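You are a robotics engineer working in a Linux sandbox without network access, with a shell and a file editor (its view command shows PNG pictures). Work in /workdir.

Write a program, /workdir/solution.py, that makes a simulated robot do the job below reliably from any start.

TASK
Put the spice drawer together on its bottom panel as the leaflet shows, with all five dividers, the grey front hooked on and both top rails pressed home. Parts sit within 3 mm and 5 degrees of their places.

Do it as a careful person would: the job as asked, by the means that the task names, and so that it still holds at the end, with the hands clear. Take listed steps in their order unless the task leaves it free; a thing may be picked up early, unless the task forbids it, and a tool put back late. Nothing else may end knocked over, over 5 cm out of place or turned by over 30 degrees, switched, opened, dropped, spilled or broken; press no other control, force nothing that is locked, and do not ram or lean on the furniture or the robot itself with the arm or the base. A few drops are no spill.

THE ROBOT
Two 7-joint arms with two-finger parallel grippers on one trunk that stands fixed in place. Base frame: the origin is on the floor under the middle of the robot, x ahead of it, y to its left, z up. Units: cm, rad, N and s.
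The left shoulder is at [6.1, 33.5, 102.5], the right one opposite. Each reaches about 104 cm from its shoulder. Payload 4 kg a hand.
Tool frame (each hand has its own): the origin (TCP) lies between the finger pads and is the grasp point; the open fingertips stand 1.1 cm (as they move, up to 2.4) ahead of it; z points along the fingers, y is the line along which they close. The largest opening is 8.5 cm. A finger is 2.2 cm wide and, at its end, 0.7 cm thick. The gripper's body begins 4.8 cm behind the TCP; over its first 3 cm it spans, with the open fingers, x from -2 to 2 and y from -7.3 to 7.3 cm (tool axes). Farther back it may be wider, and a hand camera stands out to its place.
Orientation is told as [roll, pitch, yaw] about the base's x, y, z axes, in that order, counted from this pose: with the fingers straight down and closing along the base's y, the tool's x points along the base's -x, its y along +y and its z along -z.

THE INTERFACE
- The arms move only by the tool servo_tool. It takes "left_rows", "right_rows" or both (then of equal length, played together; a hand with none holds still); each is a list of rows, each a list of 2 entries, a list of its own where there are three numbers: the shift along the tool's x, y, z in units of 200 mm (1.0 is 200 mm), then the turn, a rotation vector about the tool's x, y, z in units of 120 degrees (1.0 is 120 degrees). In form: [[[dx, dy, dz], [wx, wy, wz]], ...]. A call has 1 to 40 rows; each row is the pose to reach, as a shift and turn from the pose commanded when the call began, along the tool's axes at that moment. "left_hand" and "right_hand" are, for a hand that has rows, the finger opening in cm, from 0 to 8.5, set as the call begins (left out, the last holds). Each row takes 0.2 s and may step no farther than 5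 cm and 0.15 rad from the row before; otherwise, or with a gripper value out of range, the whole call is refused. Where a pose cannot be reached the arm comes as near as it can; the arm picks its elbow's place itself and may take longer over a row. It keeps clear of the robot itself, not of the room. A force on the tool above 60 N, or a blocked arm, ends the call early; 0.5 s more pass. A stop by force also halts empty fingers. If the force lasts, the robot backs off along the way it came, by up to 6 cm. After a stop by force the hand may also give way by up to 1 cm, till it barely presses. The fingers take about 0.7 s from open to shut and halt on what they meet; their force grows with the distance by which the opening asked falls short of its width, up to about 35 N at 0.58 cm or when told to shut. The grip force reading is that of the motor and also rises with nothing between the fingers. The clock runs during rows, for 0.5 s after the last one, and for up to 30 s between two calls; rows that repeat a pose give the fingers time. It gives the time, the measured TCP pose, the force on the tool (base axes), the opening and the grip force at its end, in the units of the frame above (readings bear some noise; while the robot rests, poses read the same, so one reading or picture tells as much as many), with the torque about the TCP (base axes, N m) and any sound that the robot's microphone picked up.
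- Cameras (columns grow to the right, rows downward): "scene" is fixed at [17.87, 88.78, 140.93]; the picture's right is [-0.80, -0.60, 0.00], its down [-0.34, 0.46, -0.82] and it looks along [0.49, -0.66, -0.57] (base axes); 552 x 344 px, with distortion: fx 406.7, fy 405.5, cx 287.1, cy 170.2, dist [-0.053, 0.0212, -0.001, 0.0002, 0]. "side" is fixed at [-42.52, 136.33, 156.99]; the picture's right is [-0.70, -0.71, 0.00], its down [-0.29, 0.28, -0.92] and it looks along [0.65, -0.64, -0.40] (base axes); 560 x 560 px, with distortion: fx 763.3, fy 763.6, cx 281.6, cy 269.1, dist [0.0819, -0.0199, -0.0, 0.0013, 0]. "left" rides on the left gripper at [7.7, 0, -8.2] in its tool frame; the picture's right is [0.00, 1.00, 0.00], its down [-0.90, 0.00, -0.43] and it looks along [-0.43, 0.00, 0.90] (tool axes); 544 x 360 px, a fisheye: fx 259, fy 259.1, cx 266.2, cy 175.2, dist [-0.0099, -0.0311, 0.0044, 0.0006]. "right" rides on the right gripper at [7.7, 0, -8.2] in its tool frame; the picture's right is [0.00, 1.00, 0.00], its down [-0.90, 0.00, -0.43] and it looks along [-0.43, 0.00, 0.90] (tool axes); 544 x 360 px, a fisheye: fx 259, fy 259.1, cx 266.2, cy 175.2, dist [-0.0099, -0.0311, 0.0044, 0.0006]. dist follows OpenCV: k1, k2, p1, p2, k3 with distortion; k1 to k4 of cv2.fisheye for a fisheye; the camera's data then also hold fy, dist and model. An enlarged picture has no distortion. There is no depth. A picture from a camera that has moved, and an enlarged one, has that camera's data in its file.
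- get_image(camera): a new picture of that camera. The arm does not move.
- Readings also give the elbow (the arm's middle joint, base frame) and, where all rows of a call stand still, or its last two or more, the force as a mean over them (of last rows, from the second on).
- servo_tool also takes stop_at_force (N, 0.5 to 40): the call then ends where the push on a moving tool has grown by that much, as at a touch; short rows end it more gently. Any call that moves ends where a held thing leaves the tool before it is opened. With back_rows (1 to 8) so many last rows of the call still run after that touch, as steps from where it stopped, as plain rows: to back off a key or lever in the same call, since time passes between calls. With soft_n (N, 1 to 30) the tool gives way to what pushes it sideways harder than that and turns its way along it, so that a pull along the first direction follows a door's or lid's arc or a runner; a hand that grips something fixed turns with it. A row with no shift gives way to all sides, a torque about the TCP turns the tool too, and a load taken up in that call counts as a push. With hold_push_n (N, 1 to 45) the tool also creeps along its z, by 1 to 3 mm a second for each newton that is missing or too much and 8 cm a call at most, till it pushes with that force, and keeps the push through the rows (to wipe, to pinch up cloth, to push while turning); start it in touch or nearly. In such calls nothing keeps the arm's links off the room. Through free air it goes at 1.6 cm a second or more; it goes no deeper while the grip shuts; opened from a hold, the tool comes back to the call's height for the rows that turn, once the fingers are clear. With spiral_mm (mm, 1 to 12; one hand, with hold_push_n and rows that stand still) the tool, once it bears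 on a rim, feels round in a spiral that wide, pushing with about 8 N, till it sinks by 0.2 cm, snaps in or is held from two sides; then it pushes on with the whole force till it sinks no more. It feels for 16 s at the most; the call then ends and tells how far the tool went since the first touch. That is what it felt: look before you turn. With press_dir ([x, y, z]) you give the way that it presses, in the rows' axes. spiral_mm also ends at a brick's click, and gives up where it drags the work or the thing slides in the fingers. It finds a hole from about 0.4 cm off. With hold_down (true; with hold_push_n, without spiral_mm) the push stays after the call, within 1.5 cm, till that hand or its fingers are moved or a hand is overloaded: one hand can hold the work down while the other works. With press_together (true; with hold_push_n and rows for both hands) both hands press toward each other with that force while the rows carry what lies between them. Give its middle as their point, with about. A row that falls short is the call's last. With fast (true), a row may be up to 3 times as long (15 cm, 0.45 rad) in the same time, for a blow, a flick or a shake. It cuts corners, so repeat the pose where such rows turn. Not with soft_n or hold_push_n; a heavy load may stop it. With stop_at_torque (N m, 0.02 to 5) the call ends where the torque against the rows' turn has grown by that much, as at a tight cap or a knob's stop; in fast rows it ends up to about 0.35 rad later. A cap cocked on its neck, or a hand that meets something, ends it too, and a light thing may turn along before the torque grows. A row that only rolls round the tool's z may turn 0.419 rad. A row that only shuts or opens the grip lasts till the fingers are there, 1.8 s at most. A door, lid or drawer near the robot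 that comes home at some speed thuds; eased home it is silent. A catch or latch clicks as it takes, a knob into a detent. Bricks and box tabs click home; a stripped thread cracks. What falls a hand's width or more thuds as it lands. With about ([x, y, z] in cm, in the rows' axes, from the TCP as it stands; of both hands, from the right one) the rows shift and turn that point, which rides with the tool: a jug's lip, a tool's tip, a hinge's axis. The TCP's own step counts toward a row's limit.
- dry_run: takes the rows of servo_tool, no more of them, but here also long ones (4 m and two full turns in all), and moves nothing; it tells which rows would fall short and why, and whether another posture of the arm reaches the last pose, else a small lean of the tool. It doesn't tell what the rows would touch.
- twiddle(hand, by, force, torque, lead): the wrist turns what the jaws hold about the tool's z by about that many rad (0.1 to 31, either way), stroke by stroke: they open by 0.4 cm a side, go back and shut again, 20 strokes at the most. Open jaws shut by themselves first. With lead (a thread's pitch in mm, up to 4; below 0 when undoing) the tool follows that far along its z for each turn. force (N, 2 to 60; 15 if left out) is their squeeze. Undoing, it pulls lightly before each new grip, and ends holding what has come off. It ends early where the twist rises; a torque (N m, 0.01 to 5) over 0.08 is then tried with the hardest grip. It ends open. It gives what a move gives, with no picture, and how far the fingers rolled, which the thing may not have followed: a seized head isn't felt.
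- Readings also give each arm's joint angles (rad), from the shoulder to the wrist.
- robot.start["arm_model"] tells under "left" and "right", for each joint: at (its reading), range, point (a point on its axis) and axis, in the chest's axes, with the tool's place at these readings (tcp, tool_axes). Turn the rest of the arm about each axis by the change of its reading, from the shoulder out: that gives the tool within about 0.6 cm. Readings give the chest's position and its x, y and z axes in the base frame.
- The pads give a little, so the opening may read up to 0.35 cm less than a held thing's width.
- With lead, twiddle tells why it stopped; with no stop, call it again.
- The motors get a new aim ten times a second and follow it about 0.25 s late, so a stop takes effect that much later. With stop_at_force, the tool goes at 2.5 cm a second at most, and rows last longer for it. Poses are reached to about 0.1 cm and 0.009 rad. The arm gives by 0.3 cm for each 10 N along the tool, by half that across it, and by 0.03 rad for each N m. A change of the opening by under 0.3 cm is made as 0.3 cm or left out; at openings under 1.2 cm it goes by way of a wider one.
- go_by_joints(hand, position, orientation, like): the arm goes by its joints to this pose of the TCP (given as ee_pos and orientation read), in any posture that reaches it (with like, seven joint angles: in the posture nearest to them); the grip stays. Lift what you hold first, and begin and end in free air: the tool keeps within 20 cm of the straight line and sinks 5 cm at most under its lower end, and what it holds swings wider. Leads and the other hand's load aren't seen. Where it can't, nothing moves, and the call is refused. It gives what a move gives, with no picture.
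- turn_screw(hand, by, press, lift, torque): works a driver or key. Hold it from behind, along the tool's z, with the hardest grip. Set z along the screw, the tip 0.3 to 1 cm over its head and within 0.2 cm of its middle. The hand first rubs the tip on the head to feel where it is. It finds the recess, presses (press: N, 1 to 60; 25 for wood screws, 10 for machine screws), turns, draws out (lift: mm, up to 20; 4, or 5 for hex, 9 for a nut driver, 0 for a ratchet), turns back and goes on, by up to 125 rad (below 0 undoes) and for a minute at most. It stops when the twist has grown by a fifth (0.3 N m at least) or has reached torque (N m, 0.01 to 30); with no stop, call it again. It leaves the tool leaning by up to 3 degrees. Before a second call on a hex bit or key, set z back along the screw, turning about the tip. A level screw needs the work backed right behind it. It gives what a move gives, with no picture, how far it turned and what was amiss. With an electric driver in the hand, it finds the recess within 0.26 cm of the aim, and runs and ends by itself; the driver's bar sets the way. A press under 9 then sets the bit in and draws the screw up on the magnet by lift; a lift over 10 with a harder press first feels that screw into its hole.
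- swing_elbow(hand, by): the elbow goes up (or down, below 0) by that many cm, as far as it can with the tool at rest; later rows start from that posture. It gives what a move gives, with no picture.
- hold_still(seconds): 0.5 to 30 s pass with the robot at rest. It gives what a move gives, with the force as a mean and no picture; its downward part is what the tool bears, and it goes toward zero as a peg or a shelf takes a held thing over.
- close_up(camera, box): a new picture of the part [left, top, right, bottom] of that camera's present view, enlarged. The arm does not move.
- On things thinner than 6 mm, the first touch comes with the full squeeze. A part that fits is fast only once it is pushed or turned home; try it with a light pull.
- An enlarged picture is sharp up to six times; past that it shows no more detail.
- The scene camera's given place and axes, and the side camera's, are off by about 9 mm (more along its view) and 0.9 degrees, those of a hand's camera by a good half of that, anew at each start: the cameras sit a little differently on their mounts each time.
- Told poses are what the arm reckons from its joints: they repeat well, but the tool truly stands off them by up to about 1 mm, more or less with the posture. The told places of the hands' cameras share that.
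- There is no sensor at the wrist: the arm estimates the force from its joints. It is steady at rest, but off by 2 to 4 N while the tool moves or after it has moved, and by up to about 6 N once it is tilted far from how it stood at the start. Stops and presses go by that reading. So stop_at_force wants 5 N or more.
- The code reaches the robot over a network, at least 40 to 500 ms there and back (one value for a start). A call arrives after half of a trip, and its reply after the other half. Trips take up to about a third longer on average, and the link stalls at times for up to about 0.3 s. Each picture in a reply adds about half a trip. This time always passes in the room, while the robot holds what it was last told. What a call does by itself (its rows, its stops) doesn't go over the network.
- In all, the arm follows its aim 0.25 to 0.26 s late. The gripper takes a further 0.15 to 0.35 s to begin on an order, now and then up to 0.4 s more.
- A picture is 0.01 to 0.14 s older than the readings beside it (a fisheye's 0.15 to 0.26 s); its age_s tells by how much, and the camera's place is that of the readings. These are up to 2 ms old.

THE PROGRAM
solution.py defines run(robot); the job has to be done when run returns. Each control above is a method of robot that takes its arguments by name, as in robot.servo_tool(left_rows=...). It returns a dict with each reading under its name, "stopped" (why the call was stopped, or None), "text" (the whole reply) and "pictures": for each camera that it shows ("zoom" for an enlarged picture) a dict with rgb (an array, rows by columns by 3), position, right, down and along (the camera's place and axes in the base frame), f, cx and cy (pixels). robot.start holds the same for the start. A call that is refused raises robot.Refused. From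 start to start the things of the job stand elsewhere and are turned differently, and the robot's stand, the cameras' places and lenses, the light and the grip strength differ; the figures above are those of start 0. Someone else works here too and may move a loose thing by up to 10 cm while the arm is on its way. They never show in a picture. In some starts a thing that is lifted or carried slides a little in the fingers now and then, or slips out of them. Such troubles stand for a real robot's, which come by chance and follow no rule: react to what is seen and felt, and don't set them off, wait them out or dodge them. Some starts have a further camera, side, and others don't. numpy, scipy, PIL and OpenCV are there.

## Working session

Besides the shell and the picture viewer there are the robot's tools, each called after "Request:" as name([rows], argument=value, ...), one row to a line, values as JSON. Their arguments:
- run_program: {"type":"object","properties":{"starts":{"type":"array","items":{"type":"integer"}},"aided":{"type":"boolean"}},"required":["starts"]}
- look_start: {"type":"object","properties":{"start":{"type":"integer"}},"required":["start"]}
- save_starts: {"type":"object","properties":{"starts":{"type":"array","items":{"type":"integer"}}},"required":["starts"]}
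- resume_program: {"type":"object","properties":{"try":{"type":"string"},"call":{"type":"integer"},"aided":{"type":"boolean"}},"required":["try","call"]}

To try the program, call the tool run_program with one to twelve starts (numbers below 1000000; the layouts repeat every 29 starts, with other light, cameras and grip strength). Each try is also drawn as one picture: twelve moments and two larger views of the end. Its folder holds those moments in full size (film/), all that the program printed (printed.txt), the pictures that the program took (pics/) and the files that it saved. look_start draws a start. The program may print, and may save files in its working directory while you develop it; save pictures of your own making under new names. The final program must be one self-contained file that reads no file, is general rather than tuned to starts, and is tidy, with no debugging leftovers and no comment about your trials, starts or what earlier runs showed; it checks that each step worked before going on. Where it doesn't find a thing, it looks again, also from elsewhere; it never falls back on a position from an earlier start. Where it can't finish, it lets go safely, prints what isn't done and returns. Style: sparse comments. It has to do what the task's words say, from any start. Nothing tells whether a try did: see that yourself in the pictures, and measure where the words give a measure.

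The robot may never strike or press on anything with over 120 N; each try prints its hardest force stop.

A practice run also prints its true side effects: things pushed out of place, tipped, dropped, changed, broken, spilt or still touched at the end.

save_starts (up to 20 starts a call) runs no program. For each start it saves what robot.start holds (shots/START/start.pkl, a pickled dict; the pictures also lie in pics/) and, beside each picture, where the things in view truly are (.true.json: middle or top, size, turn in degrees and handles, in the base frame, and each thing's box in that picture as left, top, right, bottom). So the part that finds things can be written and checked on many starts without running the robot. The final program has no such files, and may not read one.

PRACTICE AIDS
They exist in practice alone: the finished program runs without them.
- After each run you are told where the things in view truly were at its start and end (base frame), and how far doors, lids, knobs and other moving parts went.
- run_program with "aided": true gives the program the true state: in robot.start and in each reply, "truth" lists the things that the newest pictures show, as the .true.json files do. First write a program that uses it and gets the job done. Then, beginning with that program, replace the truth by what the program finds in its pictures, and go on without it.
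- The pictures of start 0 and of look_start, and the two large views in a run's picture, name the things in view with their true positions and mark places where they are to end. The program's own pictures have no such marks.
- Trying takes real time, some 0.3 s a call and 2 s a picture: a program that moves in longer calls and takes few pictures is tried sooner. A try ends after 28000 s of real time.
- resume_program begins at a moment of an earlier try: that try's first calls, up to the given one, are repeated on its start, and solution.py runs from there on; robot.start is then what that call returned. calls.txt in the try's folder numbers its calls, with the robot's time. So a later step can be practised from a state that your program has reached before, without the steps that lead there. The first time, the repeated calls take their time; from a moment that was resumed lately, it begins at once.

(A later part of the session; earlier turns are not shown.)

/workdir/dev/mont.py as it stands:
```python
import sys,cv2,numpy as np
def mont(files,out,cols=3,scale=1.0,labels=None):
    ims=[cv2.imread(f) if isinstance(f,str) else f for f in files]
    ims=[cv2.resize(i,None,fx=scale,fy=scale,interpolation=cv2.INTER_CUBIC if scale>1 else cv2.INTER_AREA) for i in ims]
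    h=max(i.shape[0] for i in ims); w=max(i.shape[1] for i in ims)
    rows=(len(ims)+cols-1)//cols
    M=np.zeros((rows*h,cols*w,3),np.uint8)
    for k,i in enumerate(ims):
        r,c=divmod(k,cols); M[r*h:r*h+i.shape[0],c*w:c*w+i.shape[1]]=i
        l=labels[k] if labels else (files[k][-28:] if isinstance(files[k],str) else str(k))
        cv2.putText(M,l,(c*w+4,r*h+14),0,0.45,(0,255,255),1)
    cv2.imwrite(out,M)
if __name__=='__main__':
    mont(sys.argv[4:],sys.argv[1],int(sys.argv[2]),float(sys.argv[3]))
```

```bash
cd /workdir; ls -la . src dev runs view | head -120; wc -l src/*.py dev/*.py
```

```text
.:
total 44
drwxr-xr-x  9 agent agent 4096 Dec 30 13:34 .
drwxr-xr-x 22 root  root  4096 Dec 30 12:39 ..
drwxr-xr-x  2 agent agent 4096 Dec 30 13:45 dev
drwxr-xr-x  2 agent agent 4096 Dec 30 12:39 pics
drwxr-xr-x  9 agent agent 4096 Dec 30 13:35 runs
drwxr-xr-x 31 agent agent 4096 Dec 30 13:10 shots
-rw-r--r--  1 agent agent 7548 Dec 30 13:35 solution.py
drwxr-xr-x  2 agent agent 4096 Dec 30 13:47 src
drwxr-xr-x  3 agent agent 4096 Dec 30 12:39 start0
drwxr-xr-x  2 agent agent 4096 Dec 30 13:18 view

dev:
total 76
drwxr-xr-x 2 agent agent  4096 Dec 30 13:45 .
drwxr-xr-x 9 agent agent  4096 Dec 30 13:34 ..
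-rw-r--r-- 1 agent agent  5534 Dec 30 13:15 base.py
-rw-r--r-- 1 agent agent  2014 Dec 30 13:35 ex1.py
-rw-r--r-- 1 agent agent 16277 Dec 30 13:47 geo.pkl
-rw-r--r-- 1 agent agent  4492 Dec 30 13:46 geomfit.py
-rw-r--r-- 1 agent agent   782 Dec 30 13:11 mont.py
-rw-r--r-- 1 agent agent   962 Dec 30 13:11 summ.py
-rw-r--r-- 1 agent agent   654 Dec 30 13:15 t1.py
-rw-r--r-- 1 agent agent  1202 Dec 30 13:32 t2.py
-rw-r--r-- 1 agent agent   635 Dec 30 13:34 t3.py
-rw-r--r-- 1 agent agent  1021 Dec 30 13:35 t4.py
-rw-r--r-- 1 agent agent   779 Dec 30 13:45 t5.py
-rw-r--r-- 1 agent agent  1931 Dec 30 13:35 tools.py

runs:
total 36
drwxr-xr-x 9 agent agent 4096 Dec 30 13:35 .
drwxr-xr-x 9 agent agent 4096 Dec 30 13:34 ..
drwxr-xr-x 4 agent agent 4096 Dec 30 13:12 003_start0
drwxr-xr-x 4 agent agent 4096 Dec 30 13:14 004_start0
drwxr-xr-x 4 agent agent 4096 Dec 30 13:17 005_start0
drwxr-xr-x 4 agent agent 4096 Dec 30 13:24 006_start0
drwxr-xr-x 4 agent agent 4096 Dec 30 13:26 007_start0
drwxr-xr-x 4 agent agent 4096 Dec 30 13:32 008_start1
drwxr-xr-x 4 agent agent 4096 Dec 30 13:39 009_start1

src:
total 40
drwxr-xr-x 2 agent agent  4096 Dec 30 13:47 .
drwxr-xr-x 9 agent agent  4096 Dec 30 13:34 ..
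-rw-r--r-- 1 agent agent  3872 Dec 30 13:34 a_geom.py
-rw-r--r-- 1 agent agent  2731 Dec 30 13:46 b_parts.py
-rw-r--r-- 1 agent agent  9294 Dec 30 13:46 c_vision.py
-rw-r--r-- 1 agent agent 10520 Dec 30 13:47 d_arms.py

view:
total 5296
drwxr-xr-x 2 agent agent    4096 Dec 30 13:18 .
drwxr-xr-x 9 agent agent    4096 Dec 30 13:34 ..
-rw-r--r-- 1 agent agent 2964606 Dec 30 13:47 m.png
-rw-r--r-- 1 agent agent 2446538 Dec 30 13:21 m2.png
  109 src/a_geom.py
   63 src/b_parts.py
  205 src/c_vision.py
  227 src/d_arms.py
  101 dev/base.py
   33 dev/ex1.py
   71 dev/geomfit.py
   14 dev/mont.py
   13 dev/summ.py
   11 dev/t1.py
   21 dev/t2.py
    9 dev/t3.py
   21 dev/t4.py
   13 dev/t5.py
   36 dev/tools.py
  947 total
```

```bash
cd /workdir; cat src/a_geom.py src/b_parts.py
```

```text
"""Assembles the spice drawer. Units: cm, rad, N."""
import itertools
import math

import cv2
import numpy as np
from scipy.spatial.transform import Rotation

HANDS = ("left", "right")
DOWN = np.diag([-1.0, 1.0, -1.0])


def pose(p=(0, 0, 0), rotvec=(0, 0, 0)):
    T = np.eye(4)
    T[:3, :3] = cv2.Rodrigues(np.array(rotvec, float))[0]
    T[:3, 3] = p
    return T


def frame(p, R):
    T = pose(p)
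    T[:3, :3] = R
    return T


def flat(x, y, z, yaw=0.0):
    return pose((x, y, z), (0, 0, yaw))


def inv(T):
    return frame(-T[:3, :3].T @ T[:3, 3], T[:3, :3].T)


def twist(T):
    return np.r_[T[:3, 3], Rotation.from_matrix(T[:3, :3]).as_rotvec()]


def apply(T, P):
    return np.asarray(P, float) @ T[:3, :3].T + T[:3, 3]


def raised(T, dz):
    return pose((0, 0, dz)) @ T


def yaw_of(T):
    return math.atan2(T[1, 0], T[0, 0])


def unit(v):
    v = np.asarray(v, float)
    return v / np.maximum(np.linalg.norm(v, axis=-1, keepdims=True), 1e-9)


def span(x, y, z):
    return [[min(x), min(y), min(z)], [max(x), max(y), max(z)]]


class Shape:
    """A union of boxes, with points along its outer edges. Trim hides what lies behind it but gives no edges."""

    def __init__(self, boxes, trim=(), step=0.7):
        solid = np.array(boxes, float).reshape(-1, 2, 3)
        self.boxes = np.array(list(boxes) + list(trim), float)
        self.lo, self.hi = self.boxes[:, 0].min(0), self.boxes[:, 1].max(0)
        rows = []
        for a in range(3):
            b, c = (a + 1) % 3, (a + 2) % 3
            cuts = np.unique(solid[:, :, a].round(4))
            for u, v in sorted({(p[i, b], p[j, c]) for p in solid for i in (0, 1) for j in (0, 1)}):
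                probe = np.zeros((len(cuts) - 1, 4, 3))
                probe[..., a] = (cuts[1:] + cuts[:-1])[:, None] / 2
                probe[..., b] = u + np.array([-1, -1, 1, 1]) * 0.005
                probe[..., c] = v + np.array([-1, 1, -1, 1]) * 0.005
                filled = ((probe[..., None, :] > solid[:, 0]) & (probe[..., None, :] < solid[:, 1])).all(-1).any(-1)
                corner = np.where(filled.sum(1) == 1, filled.argmax(1), -1)
                for k, run in itertools.groupby(range(len(corner)), lambda i: corner[i]):
                    run = list(run)
                    start, length = cuts[run[0]], cuts[run[-1] + 1] - cuts[run[0]]
                    if k < 0 or length < 0.3:
                        continue
                    n = max(2 if length > 0.5 else 1, round(length / step))
                    for i in range(n):
                        row = np.zeros((4, 3))
                        row[0, [a, b, c]] = start + 0.06 + (length - 0.12) * (i + 0.5) / n, u, v
                        row[1, a] = (length - 0.12) / n
                        row[2, b] = 1 if k < 2 else -1
                        row[3, c] = 1 if k % 2 == 0 else -1
                        rows.append(row)
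        rows = np.array(rows).reshape(-1, 4, 3)
        self.points, self.along, self.normals = rows[:, 0], rows[:, 1], rows[:, 2:]

    def hits(self, origin, points):
        """Which of the sight lines from origin to the points pass through the shape."""
        with np.errstate(divide="ignore", invalid="ignore"):
            k = 1 / (points - origin + 1e-12)

        def through(boxes, k):
            t0, t1 = (boxes[:, 0] - origin) * k[:, None], (boxes[:, 1] - origin) * k[:, None]
            near, far = np.minimum(t0, t1).max(-1), np.maximum(t0, t1).min(-1)
            return ((near < far) & (far > 0) & (near < 1)).any(1)

        hit = through(np.array([[self.lo, self.hi]]), k)
        hit[hit] = through(self.boxes, k[hit])
        return hit

    def distance(self, points):
        gap = np.maximum(self.boxes[:, 0] - points[:, None], points[:, None] - self.boxes[:, 1])
        return (np.linalg.norm(np.maximum(gap, 0), axis=-1) + np.minimum(gap.max(-1), 0)).min(1)


# Each part's axes: x along it, z up, origin in the middle of its underside. Grooves and hooks face +y.
SIGNS = (-1, 1)
PANEL_TOP, WALL = 1.2, 5.6
SIDE_Y, END_X, FRONT_X = 11.35, 10.9, 13.45
DARK_Y, LIGHT_X = (-3.6, 3.6), (-5.4, 0.0, 5.4)
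PEG_X, HOOK_X = 8.125, 7.2
GROOVE = 0.4


def around(centre, half):
    return centre - half, centre + half


def between(length, cuts):
    ends = [-length / 2] + [c + s * w / 2 for c, w in sorted(cuts) for s in SIGNS] + [length / 2]
    return list(zip(ends[::2], ends[1::2]))


def grooved(length, thick, grooves):
    t = thick / 2
    return [span(around(0, length / 2), (-t, t - GROOVE), (0, WALL))] + [
        span(x, (t - GROOVE, t), (0, WALL)) for x in between(length, grooves)]


def slotted(length, slots, whole, cut):
    return [span(around(0, length / 2), (-0.3, 0.3), whole)] + [
        span(x, (-0.3, 0.3), cut) for x in between(length, [(c, 0.7) for c in slots])]


SHAPES = {
    "panel": Shape([span((-12.5, 12.5), (-12, 12), (0, PANEL_TOP))] + [
        span(around(a * PEG_X, 1.09), around(b * SIDE_Y, 0.28), (PANEL_TOP, 2.36)) for a in SIGNS for b in SIGNS]),
    "side": Shape(grooved(24.96, 1.3, [(x, 0.7) for x in LIGHT_X] + [(s * END_X, 1.3) for s in SIGNS]),
                  [span(around(s * PEG_X, 0.3), (-0.3, 0.3), (WALL, 6.4)) for s in SIGNS]),
    "end": Shape(grooved(22.1, 1.2, [(y, 0.7) for y in DARK_Y])),
    "dark": Shape(slotted(21.3, LIGHT_X, (0, 2.45), (2.45, 5))),
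    "light": Shape(slotted(22.1, DARK_Y, (2.55, 5), (0, 2.55))),
    "rail": Shape([span((-12.48, 12.48), (-0.64, 0.64), (0, 1.27))]),
    "front": Shape([span((-12.83, 12.83), (-0.89, 0.89), (0, 8.77))] + [
        box for s in SIGNS for box in (span(around(s * HOOK_X, 0.9), (0.89, 3.44), (6.55, 6.8)),
                                       span(around(s * HOOK_X, 0.9), (3.19, 3.44), (5.2, 6.55)))],
                   [span((-5.2, 5.2), (-3.1, -2.2), (3.9, 4.9))]),
}
HEIGHT = {"side": WALL, "end": WALL, "dark": 5.0, "light": 5.0, "rail": 1.27, "front": 8.77}
THICK = {"side": 1.3, "end": 1.2, "dark": 0.6, "light": 0.6, "rail": 1.3, "front": 1.8}


def fingertip(opening):
    return 2.38 - 1.28 * (opening / 8.5) ** 2.2


def gripper_shape(opening, whole=False):
    w, tip = opening / 2, fingertip(opening)
    boxes = [span((-3.9, 3.9), (-4.4, 4.4), (-15, -6.6))]
    for s in SIGNS:
        boxes += [span((-1.2, 1.2), (s * w, s * (w + 0.9)), (tip - 2, tip)),
                  span((-1.2, 1.2), (s * w, s * (w + 1.5)), (tip - 4.2, tip - 2)),
                  span((-2, 2), (s * w, s * max(w + 3.1, 4.8)), (-8, tip - 4.2))]
    if whole:
        boxes += [span((3.9, 10.5), (-3, 3), (-13, -7)), span((-4.7, 4.7), (-4.7, 4.7), (-36, -15))]
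    return Shape([], boxes)
```

```bash
cd /workdir; cat src/c_vision.py
```

```text
class Node:
    """A rigid transform, and how far it may lie from its first value (per axis; 0 fixes the axis)."""

    def __init__(self, T, sigma=(0,) * 6):
        self.T = np.array(T)
        self.loosen(sigma)

    def loosen(self, sigma):
        self.prior, self.sigma = self.T.copy(), np.array(sigma, float)


class Chained:
    chain = ()

    @property
    def T(self):
        T = np.eye(4)
        for node in self.chain:
            T = T @ node.T
        return T


class Body(Chained):
    def __init__(self, shape, chain, kind=None):
        self.shape, self.chain, self.kind = shape, list(chain), kind


def camera_pose(picture):
    axes = np.array([picture["right"], picture["down"], picture["along"]]).T
    return frame(picture["position"], Rotation.from_matrix(axes).as_matrix())


class View(Chained):
    def __init__(self, picture, chain, screens=()):
        self.picture, self.chain, self.screens = picture, list(chain), list(screens)
        self.rgb = np.asarray(picture["rgb"], np.float32)
        self.size = np.array(self.rgb.shape[1::-1])

    def pixels(self, P):
        """Pixels of points given in the camera's own axes."""
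        p = self.picture
        k = p.get("dist")
        if p.get("model") == "fisheye":
            r = np.hypot(P[..., 0], P[..., 1]) + 1e-9
            a = np.minimum(np.arctan2(r, P[..., 2]), 1.5)
            xy = P[..., :2] * (a * (1 + k[0] * a**2 + k[1] * a**4 + k[2] * a**6 + k[3] * a**8) / r)[..., None]
        else:
            xy = P[..., :2] / np.maximum(P[..., 2:], 1e-3)
            if k is not None:
                r2 = np.minimum((xy**2).sum(-1, keepdims=True), 1.5)
                xy = xy * (1 + k[0] * r2 + k[1] * r2**2)
        return xy * [p["f"], p.get("fy", p["f"])] + [p["cx"], p["cy"]]

    def project(self, P):
        return self.pixels(apply(inv(self.T), P))

    def sees(self, P, bodies=(), border=3):
        T = self.T
        local = apply(inv(T), P)
        uv = self.pixels(local)
        ok = (uv > border).all(1) & (uv < self.size - 1 - border).all(1) & (unit(local)[:, 2] > 0.5)
        for body in list(bodies) + self.screens:
            back = inv(body.T)
            ok[ok] = ~body.shape.hits(apply(back, T[:3, 3]), apply(back, P[ok]))
        return ok

    def sample(self, image, uv):
        uv = uv.astype(np.float32)
        return cv2.remap(image, uv[..., 0], uv[..., 1], cv2.INTER_LINEAR, borderMode=cv2.BORDER_REPLICATE)


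class Edges:
    """The visible edge points of a body in a view, with the picture's contrast across each of them."""
    HALF = 24

    def __init__(self, view, body, scene, reach):
        self.view, self.body = view, body
        shape, T, C = body.shape, body.T, view.T
        P, normals = apply(T, shape.points), shape.normals @ T[:3, :3].T
        facing = np.einsum("ijk,ik->ij", normals, unit(C[:3, 3] - P))
        ok = facing.max(1) > 0.12
        ok[ok] = view.sees(P[ok] + 0.03 * normals[ok].sum(1), scene)
        D = shape.along @ T[:3, :3].T
        tangent = view.project(P + D / 2) - view.project(P - D / 2)
        scale = view.picture["f"] / np.linalg.norm(P - C[:3, 3], axis=1)
        length = np.linalg.norm(tangent, axis=1)
        ok &= length > 0.2 * scale * np.linalg.norm(D, axis=1)
        self.index = np.flatnonzero(ok)
        self.n = len(self.index)
        if not self.n:
            return
        self.local, self.scale, self.facing, tangent = shape.points[ok], scale[ok], facing[ok], tangent[ok]
        self.uv = view.project(P[ok])
        self.normal = unit(tangent[:, ::-1] * [-1, 1])
        self.pitch = max(0.5, reach * np.median(self.scale) / self.HALF)
        offsets = np.arange(-self.HALF - 1, self.HALF + 2) * self.pitch
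        line = self.uv[:, None] + offsets[:, None] * self.normal[:, None]
        image = cv2.GaussianBlur(view.rgb, (0, 0), max(0.7, 0.7 * self.pitch))
        profile = sum(view.sample(image, line + t * tangent[:, None]) for t in np.linspace(-0.4, 0.4, 5)) / 5
        slope = (profile[:, 2:] - profile[:, :-2]) * max(1, 1 / self.pitch)
        grey = slope.mean(-1, keepdims=True)
        c = np.sqrt(grey[..., 0] ** 2 + 3 * ((slope - grey) ** 2).sum(-1))
        contrast = c[:, 1:-1] / (profile[:, 2:-2].mean(-1) + 25)
        peak = (c[:, 1:-1] >= c[:, :-2]) & (c[:, 1:-1] > c[:, 2:]) & (contrast > 0.025)
        bend = np.minimum(c[:, :-2] - 2 * c[:, 1:-1] + c[:, 2:], -1e-6)
        self.peak_at = offsets[2:-2] + self.pitch * np.clip(0.5 * (c[:, :-2] - c[:, 2:]) / bend, -0.5, 0.5)
        self.peak = np.where(peak, contrast / (contrast + 0.12), 0)

    def shift(self):
        """How far each point has moved across its edge since the contrast was read (px)."""
        return ((self.view.project(apply(self.body.T, self.local)) - self.uv) * self.normal).sum(1)

    def jacobians(self):
        view = self.view
        P = apply(self.body.T, self.local)
        uv = view.project(P)
        pull = np.stack([((view.project(P + 0.01 * e) - uv) * self.normal).sum(1) / 0.01 for e in np.eye(3)], 1)
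        found = {}
        for chain, sign in ((self.body.chain, 1), (view.chain, -1)):
            T = np.eye(4)
            for node in chain:
                T = T @ node.T
                if node.sigma.any():
                    g = sign * pull @ T[:3, :3]
                    found[node] = found.get(node, 0) + np.c_[g, np.cross(apply(inv(T), P), g)]
        return found

    def match(self, width):
        """Distance to the likeliest contrast peak (px) and its weight, for a tolerance in cm."""
        miss = self.peak_at - self.shift()[:, None]
        tolerance = np.maximum(width * self.scale, 0.8)[:, None]
        like = self.peak * np.exp(-0.5 * (miss / tolerance) ** 2)
        best = like.argmax(1)[:, None]
        return np.take_along_axis(miss, best, 1)[:, 0], np.take_along_axis(like, best, 1)[:, 0]


def read_edges(views, bodies, scene, reach):
    scene = list(dict.fromkeys(list(bodies) + list(scene)))
    found = (Edges(v, b, scene, reach) for v in views for b in bodies)
    return [e for e in found if e.n]


def fit(views, bodies, scene=(), widths=(0.2, 0.1, 0.05, 0.035)):
    """Moves all loose nodes until the bodies' edges lie on the pictures' edges. Returns the nodes' covariances."""
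    covariance = {}
    for width in widths:
        edges = read_edges(views, bodies, scene, 3.5 * width)
        nodes = list(dict.fromkeys(n for x in list(views) + list(bodies) for n in x.chain if n.sigma.any()))
        if not nodes:
            break
        slot = {node: slice(6 * i, 6 * i + 6) for i, node in enumerate(nodes)}
        stiffness = np.concatenate([np.maximum(n.sigma, 1e-6) ** -2.0 for n in nodes])
        rows = []
        for e in edges:
            J = np.zeros((e.n, 6 * len(nodes)))
            for node, block in e.jacobians().items():
                J[:, slot[node]] = block
            rows.append(J)
        for _ in range(5):
            H = np.diag(stiffness)
            g = -stiffness * np.concatenate([twist(inv(n.prior) @ n.T) for n in nodes])
            for e, J in zip(edges, rows):
                miss, weight = e.match(width)
                weight = weight / (1.0 + (0.04 * e.scale) ** 2)
                H += J.T @ (J * weight[:, None])
                g += J.T @ (weight * miss)
            step = np.linalg.solve(H, g)
            for node in nodes:
                node.T = node.T @ pose(step[slot[node]][:3], step[slot[node]][3:])
        full = np.linalg.inv(H)
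        covariance = {node: full[slot[node], slot[node]] for node in nodes}
    return covariance


def sweep(views, bodies, scene, node, limits, grain):
    """Tries a grid of moves of one node (limits per axis, grain in cm) and keeps the best supported one."""
    limits = np.array(limits, float)
    sigma, node.sigma = node.sigma, limits
    edges = read_edges(views, bodies, scene, 1.2 * (np.linalg.norm(limits[:3]) + 12 * limits[3:].max()))
    blocks = [e.jacobians().get(node) for e in edges]
    node.sigma = sigma
    counts = np.ceil(limits * [1, 1, 1, 12, 12, 12] / grain)
    grid = np.array(list(itertools.product(*[np.linspace(-m, m, 2 * int(n) + 1) for m, n in zip(limits, counts)])))
    score = np.zeros(len(grid))
    for e, J in zip(edges, blocks):
        if J is None:
            continue
        at = np.arange(-e.HALF, e.HALF + 1) * e.pitch
        tolerance = np.maximum(0.6 * grain * e.scale, 0.7 * e.pitch)[:, None, None]
        table = (e.peak[:, None] * np.exp(-0.5 * ((e.peak_at[:, None] - at[:, None]) / tolerance) ** 2)).max(2)
        table[:, [0, -1]] = table.mean(1, keepdims=True)
        for i in range(0, len(grid), 4000):
            cell = np.clip(np.rint(J @ grid[i:i + 4000].T / e.pitch) + e.HALF, 0, 2 * e.HALF).astype(np.intp)
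            score[i:i + 4000] += np.take_along_axis(table, cell, 1).sum(0)
    best = grid[np.argmax(score - 1e-3 * np.abs(grid).sum(1))]
    node.T = node.T @ pose(best[:3], best[3:])


def support(views, bodies, scene=(), width=0.05):
    """The share of the bodies' visible edge points that lie on a contrast peak, and their number."""
    like = [e.match(width)[1] for e in read_edges(views, bodies, scene, 0.25)]
    like = np.concatenate(like) if like else np.zeros(0)
    return (float(np.minimum(like / 0.4, 1).mean()) if len(like) else 0.0), len(like)
```

```bash
cd /workdir; cat src/d_arms.py; cat dev/tools.py
```

```text
class Trouble(Exception):
    pass


class Kinematics:
    def __init__(self, model, chest):
        self.rest, self.limits = np.array(model["at"]), np.array(model["range"])
        self.points, self.axes = apply(chest, model["point"]), unit(model["axis"]) @ chest[:3, :3].T
        self.tool = chest @ frame(model["tcp"], Rotation.from_matrix(np.array(model["tool_axes"]).T).as_matrix())
        self.skew = np.array([np.cross(np.eye(3), a) for a in self.axes])
        self.skew2 = self.skew @ self.skew
        self.shoulder = np.r_[self.points[0, :2], self.points[1, 2]]
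        self.wrist = apply(inv(self.tool), self.points[5])

    def forward(self, q):
        """The tool's pose, and each joint's point and axis."""
        d = (q - self.rest)[:, None, None]
        turns = np.eye(3) + np.sin(d) * self.skew + (1 - np.cos(d)) * self.skew2
        R, t, points, axes = np.eye(3), np.zeros(3), np.empty((7, 3)), np.empty((7, 3))
        for i in range(7):
            points[i], axes[i] = R @ self.points[i] + t, R @ self.axes[i]
            R = R @ turns[i]
            t = points[i] - R @ self.points[i]
        return frame(t, R) @ self.tool, points, axes

    def stretch(self, T):
        return np.linalg.norm(apply(T, self.wrist) - self.shoulder)

    def solve(self, T, q, settle=0, margin=0.15):
        """Joint angles for T near q, or None. The first settle steps also bring the elbow up."""
        for k in range(settle + 25):
            now, points, axes = self.forward(q)
            error = np.r_[(T[:3, 3] - now[:3, 3]) / 30, cv2.Rodrigues(T[:3, :3] @ now[:3, :3].T)[0].ravel()]
            if k >= settle and np.linalg.norm(error) < 1e-3:
                return q
            J = np.r_[np.cross(axes, now[:3, 3] - points).T / 30, axes.T]
            back = J.T @ np.linalg.inv(J @ J.T + 1e-3 * np.eye(6))
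            step = back @ error
            if k < settle:
                step[2] -= 0.7 * q[2]
                step -= back @ (J @ step - error)
            q = np.clip(q + step * min(1, 0.5 / (np.abs(step).max() + 1e-9)),
                        self.limits[:, 0] + margin, self.limits[:, 1] - margin)
        return None

    def posture(self, T):
        """Elbow-up joint angles for T, or None."""
        if not 30 < self.stretch(T) < MAX_STRETCH:
            return None
        way = apply(T, self.wrist) - self.shoulder
        q = np.array([math.atan2(way[1], way[0]) * np.sign(self.axes[0, 2]), 0.7, 0, 1.3, 0, 0.9, 0])
        spin = inv(self.forward(q)[0]) @ T
        turn = math.atan2(spin[1, 0] - spin[0, 1], spin[0, 0] + spin[1, 1]) * (self.axes[6] @ self.tool[:3, 2])
        for wrist in (turn, turn - math.copysign(2 * math.pi, turn)):
            q[6] = np.clip(wrist, -2.8, 2.8)
            found = self.solve(T, q, settle=10)
            if found is not None:
                return found
        return None

    def skeleton(self, q):
        """Points along the arm and the hand, and the radius that holds the robot's body about each."""
        T, points, _ = self.forward(q)
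        knots = [points[1], points[3], points[5], apply(T, (0, 0, -7))]
        line = [a + (b - a) * t for a, b in zip(knots, knots[1:]) for t in np.linspace(0, 1, 7)]
        hand = apply(T, [(7.7, 0, -10), (0, 4, -3), (0, -4, -3), (0, 0, 0)])
        return np.r_[line, hand], np.r_[[6.0] * 21, 4.0, 3.5, 3.5, 3.0]


MAX_STRETCH, EASY_STRETCH = 72.3, 69.0


def blend(A, B, t):
    d = twist(inv(A) @ B)
    return A @ pose(t * d[:3], t * d[3:])


def densify(start, poses, pace, turn=0.13):
    rows = []
    for T in poses:
        d = twist(inv(start) @ T)
        n = max(1, math.ceil(max(np.linalg.norm(d[:3]) / pace, np.linalg.norm(d[3:]) / turn)))
        rows += [blend(start, T, k / n) for k in range(1, n + 1)]
        start = T
    return rows


class Arm:
    def __init__(self, robot, hand, readings):
        self.robot, self.hand, self.readings = robot, hand, readings
        start = robot.start
        chest = frame(start["chest position"], np.array(start["chest axes"]).T)
        self.kin = Kinematics(start["arm_model"][hand], chest)
        self.lens = View(start["pictures"][hand], [])
        self.told_mount = inv(frame(self.T[:3, 3], self.kin.tool[:3, :3])) @ camera_pose(start["pictures"][hand])
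        self.mount = Node(self.told_mount, (0.5, 0.5, 0.5, 0.01, 0.01, 0.01))
        self.aim = self.T
        self.other = None

    def read(self, name):
        return np.array(self.readings[f"{self.hand}_{name}"], float)

    @property
    def T(self):
        return frame(self.read("ee_pos"), Rotation.from_euler("xyz", self.read("orientation")).as_matrix() @ DOWN)

    @property
    def q(self):
        return self.read("joint angles")

    @property
    def opening(self):
        return float(self.read("grip_width"))

    def take(self, reply):
        self.readings.update(reply)
        return reply

    def play(self, rows, grip=None, **options):
        """Plays poses as servo rows. Returns why the arm stopped or fell short, or None."""
        while rows:
            steps = [twist(inv(self.aim) @ T) for T in rows[:40]]
            n = next((i for i, d in enumerate(steps) if np.linalg.norm(d[3:]) > 2.8), len(steps))
            call = {self.hand + "_rows": [[list(d[:3] / 20), list(d[3:] * 1.5 / math.pi)] for d in steps[:n]]}
            if grip is not None:
                call[self.hand + "_hand"], grip = float(grip), None
            reply = self.take(self.robot.servo_tool(**call, **options))
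            self.aim, rows = rows[n - 1], rows[n:]
            short = [line for line in reply["text"].splitlines() if line.startswith(self.hand + " hand")]
            if reply["stopped"] or short or "hold_push_n" in options:
                self.aim = self.T
            if reply["stopped"] or short:
                return reply["stopped"] or short[0]
        return None

    def move(self, *poses, grip=None, pace=4.0, **options):
        return self.play(densify(self.aim, poses, pace), grip, **options)

    def go(self, *poses, grip=None, pace=4.0):
        """Moves through free air, and makes sure that the tool got there."""
        for _ in range(3):
            why = self.move(*poses, grip=grip, pace=pace)
            miss = twist(inv(self.T) @ poses[-1])
            if np.linalg.norm(miss[:3]) < 0.12 and np.linalg.norm(miss[3:]) < 0.012:
                self.aim = blend(self.aim, self.T, 0.15)
                return
            if why and (np.linalg.norm(miss[:3]) > 2 or np.linalg.norm(miss[3:]) > 0.1):
                break
            self.aim, poses = self.T, poses[-1:]
        if np.linalg.norm(miss[:3]) > 0.3 or np.linalg.norm(miss[3:]) > 0.03:
            raise Trouble(f"the {self.hand} arm did not arrive ({why})")

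    def grip(self, opening):
        self.play([self.aim] * 5, opening)

    def jump(self, T, q):
        angles = Rotation.from_matrix(T[:3, :3] @ DOWN).as_euler("xyz")
        try:
            self.take(self.robot.go_by_joints(hand=self.hand, position=T[:3, 3].tolist(),
                                              orientation=angles.tolist(), like=q.tolist()))
        except self.robot.Refused as refusal:
            raise Trouble(f"the {self.hand} arm found no way ({refusal})")
        self.aim = self.T

    def drawn_in(self, T, limit=EASY_STRETCH):
        """T, shifted level toward the shoulder until the arm reaches it with ease."""
        way = apply(T, self.kin.wrist) - self.kin.shoulder
        excess = np.linalg.norm(way[:2]) - math.sqrt(max(limit**2 - way[2] ** 2, 400))
        return pose(np.r_[-max(excess, 0) * unit(way[:2]), 0]) @ T

    def follows(self, rows):
        """The postures along the rows, if the arm can follow them from where it stands."""
        q, postures = self.q, []
        for T in rows:
            q = self.kin.solve(T, q, settle=1, margin=0.08)
            if q is None:
                return None
            postures.append(q)
        return postures

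    def swing(self, A, B, long_way):
        """Poses from A to B; the tool's lean changes evenly while it turns about the vertical one way or the other."""
        spin = B[:3, :3] @ A[:3, :3].T
        yaw = math.atan2(spin[1, 0] - spin[0, 1], spin[0, 0] + spin[1, 1])
        yaw -= math.copysign(2 * math.pi, yaw) * long_way
        unturned = frame(B[:3, 3], flat(0, 0, 0, -yaw)[:3, :3] @ B[:3, :3])
        n = 2 + int(abs(yaw) / 0.4 + np.linalg.norm(B[:3, 3] - A[:3, 3]) / 12)
        poses = [blend(A, unturned, k / n) for k in range(1, n + 1)]
        return [self.drawn_in(frame(T[:3, 3], flat(0, 0, 0, yaw * k / n)[:3, :3] @ T[:3, :3]))
                for k, T in enumerate(poses, 1)]

    def travel(self, before, after, grip=None):
        """Goes through the poses before, across in free air, and through the poses after."""
        A = before[-1] if before else self.aim
        goal = self.kin.posture(after[-1])
        for long_way in (False, True):
            poses = list(before) + self.swing(A, after[0], long_way) + list(after)
            postures = self.follows(densify(self.aim, poses, 8, 0.3))
            if postures and (goal is None or np.abs(postures[-1] - goal).max() < 1.5):
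                return self.go(*poses, grip=grip)
        q = self.kin.posture(raised(after[0], 5))
        if q is None:
            raise Trouble(f"the {self.hand} arm can't reach there")
        self.go(*before, self.drawn_in(raised(A, 5)), grip=grip)
        self.jump(raised(after[0], 5), q)
        self.go(*after)

    def look(self, points=None, sigma=(0,) * 6):
        """A view from the hand's camera: the whole picture, or an enlargement of the part that holds the points."""
        if points is None:
            picture = self.robot.get_image(camera=self.hand)["pictures"][self.hand]
        else:
            uv = self.lens.pixels(apply(inv(self.T @ self.mount.T), points))
            low = np.clip(uv.min(0) - 6, 0, self.lens.size - 50)
            high = np.clip(uv.max(0) + 6, low + 50, self.lens.size)
            picture = self.robot.close_up(camera=self.hand, box=[int(v) for v in (*low, *high)])["pictures"]["zoom"]
        tool = Node(camera_pose(picture) @ inv(self.told_mount), sigma)
        return View(picture, [tool, self.mount], [
            Body(gripper_shape(self.opening), [tool]),
            Body(gripper_shape(self.other.opening, whole=True), [Node(self.other.T)])])


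def clearance(a, b):
    """The least gap between two skeletons."""
    return (np.linalg.norm(a[0][:, None] - b[0], axis=-1) - a[1][:, None] - b[1]).min()
import pickle,glob,json,sys,os
for f in sorted(glob.glob('/workdir/src/[a-c]_*.py')): exec(open(f).read())
np.set_printoptions(precision=3,suppress=True,linewidth=180)
KIND={'drawer bottom':'panel','drawer side':'side','drawer end':'end','dark divider':'dark','light divider':'light','walnut top rail':'rail','grey shaker front':'front'}
def truth_things(s):
    th={}
    for f in glob.glob(f'/workdir/shots/{s}/pics/*.true.json'):
        for t in json.load(open(f))['things']: th[(t['name'],tuple(t['centre']))]=t
    return list(th.values())
def truth_pose(t):
    k=KIND[t['name']]; yaw=math.radians(t['yaw'])+(math.pi/2 if k!='front' else -math.pi/2)
    if k in('side','end'): yaw+=0
    T=flat(t['centre'][0],t['centre'][1],t['foot_top_z'][0],yaw)
    return k,T
def draw(view,bodies,scene=(),width=0.05,up=1):
    im=cv2.resize(view.rgb[:,:,::-1].astype(np.uint8),None,fx=up,fy=up,interpolation=cv2.INTER_CUBIC)
    for e in read_edges([view],bodies,scene,0.25):
        m,w=e.match(width)
        for uv,n,ww in zip(e.uv,e.normal,w):
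            t=np.array([n[1],-n[0]])*2.5/up
            a=((uv-t+0.5)*up-0.5)*16; b=((uv+t+0.5)*up-0.5)*16
            cv2.line(im,tuple(map(int,a)),tuple(map(int,b)),(0,255,0) if ww>0.2 else (0,0,255),1,cv2.LINE_AA,4)
    return im
sys.path.insert(0,'/workdir/dev')
from mont import mont
def told_mounts(d):
    out={}
    for h in HANDS:
        R=np.array(d['chest axes']).T@np.array(d['arm_model'][h]['tool_axes']).T
        out[h]=inv(frame(d[h+'_ee_pos'],Rotation.from_matrix(R).as_matrix()))@camera_pose(d['pictures'][h])
    return out
def ortho(view,T,xr,yr,res=0.01):
    xs=np.arange(xr[0],xr[1],res); ys=np.arange(yr[0],yr[1],res)
    X,Y=np.meshgrid(xs,ys); P=apply(T,np.stack([X,Y,0*X],-1).reshape(-1,3))
    uv=view.project(P).reshape(*X.shape,2).astype(np.float32)
    return cv2.remap(view.rgb[:,:,::-1],uv[...,0],uv[...,1],cv2.INTER_CUBIC).clip(0,255).astype(np.uint8)
```

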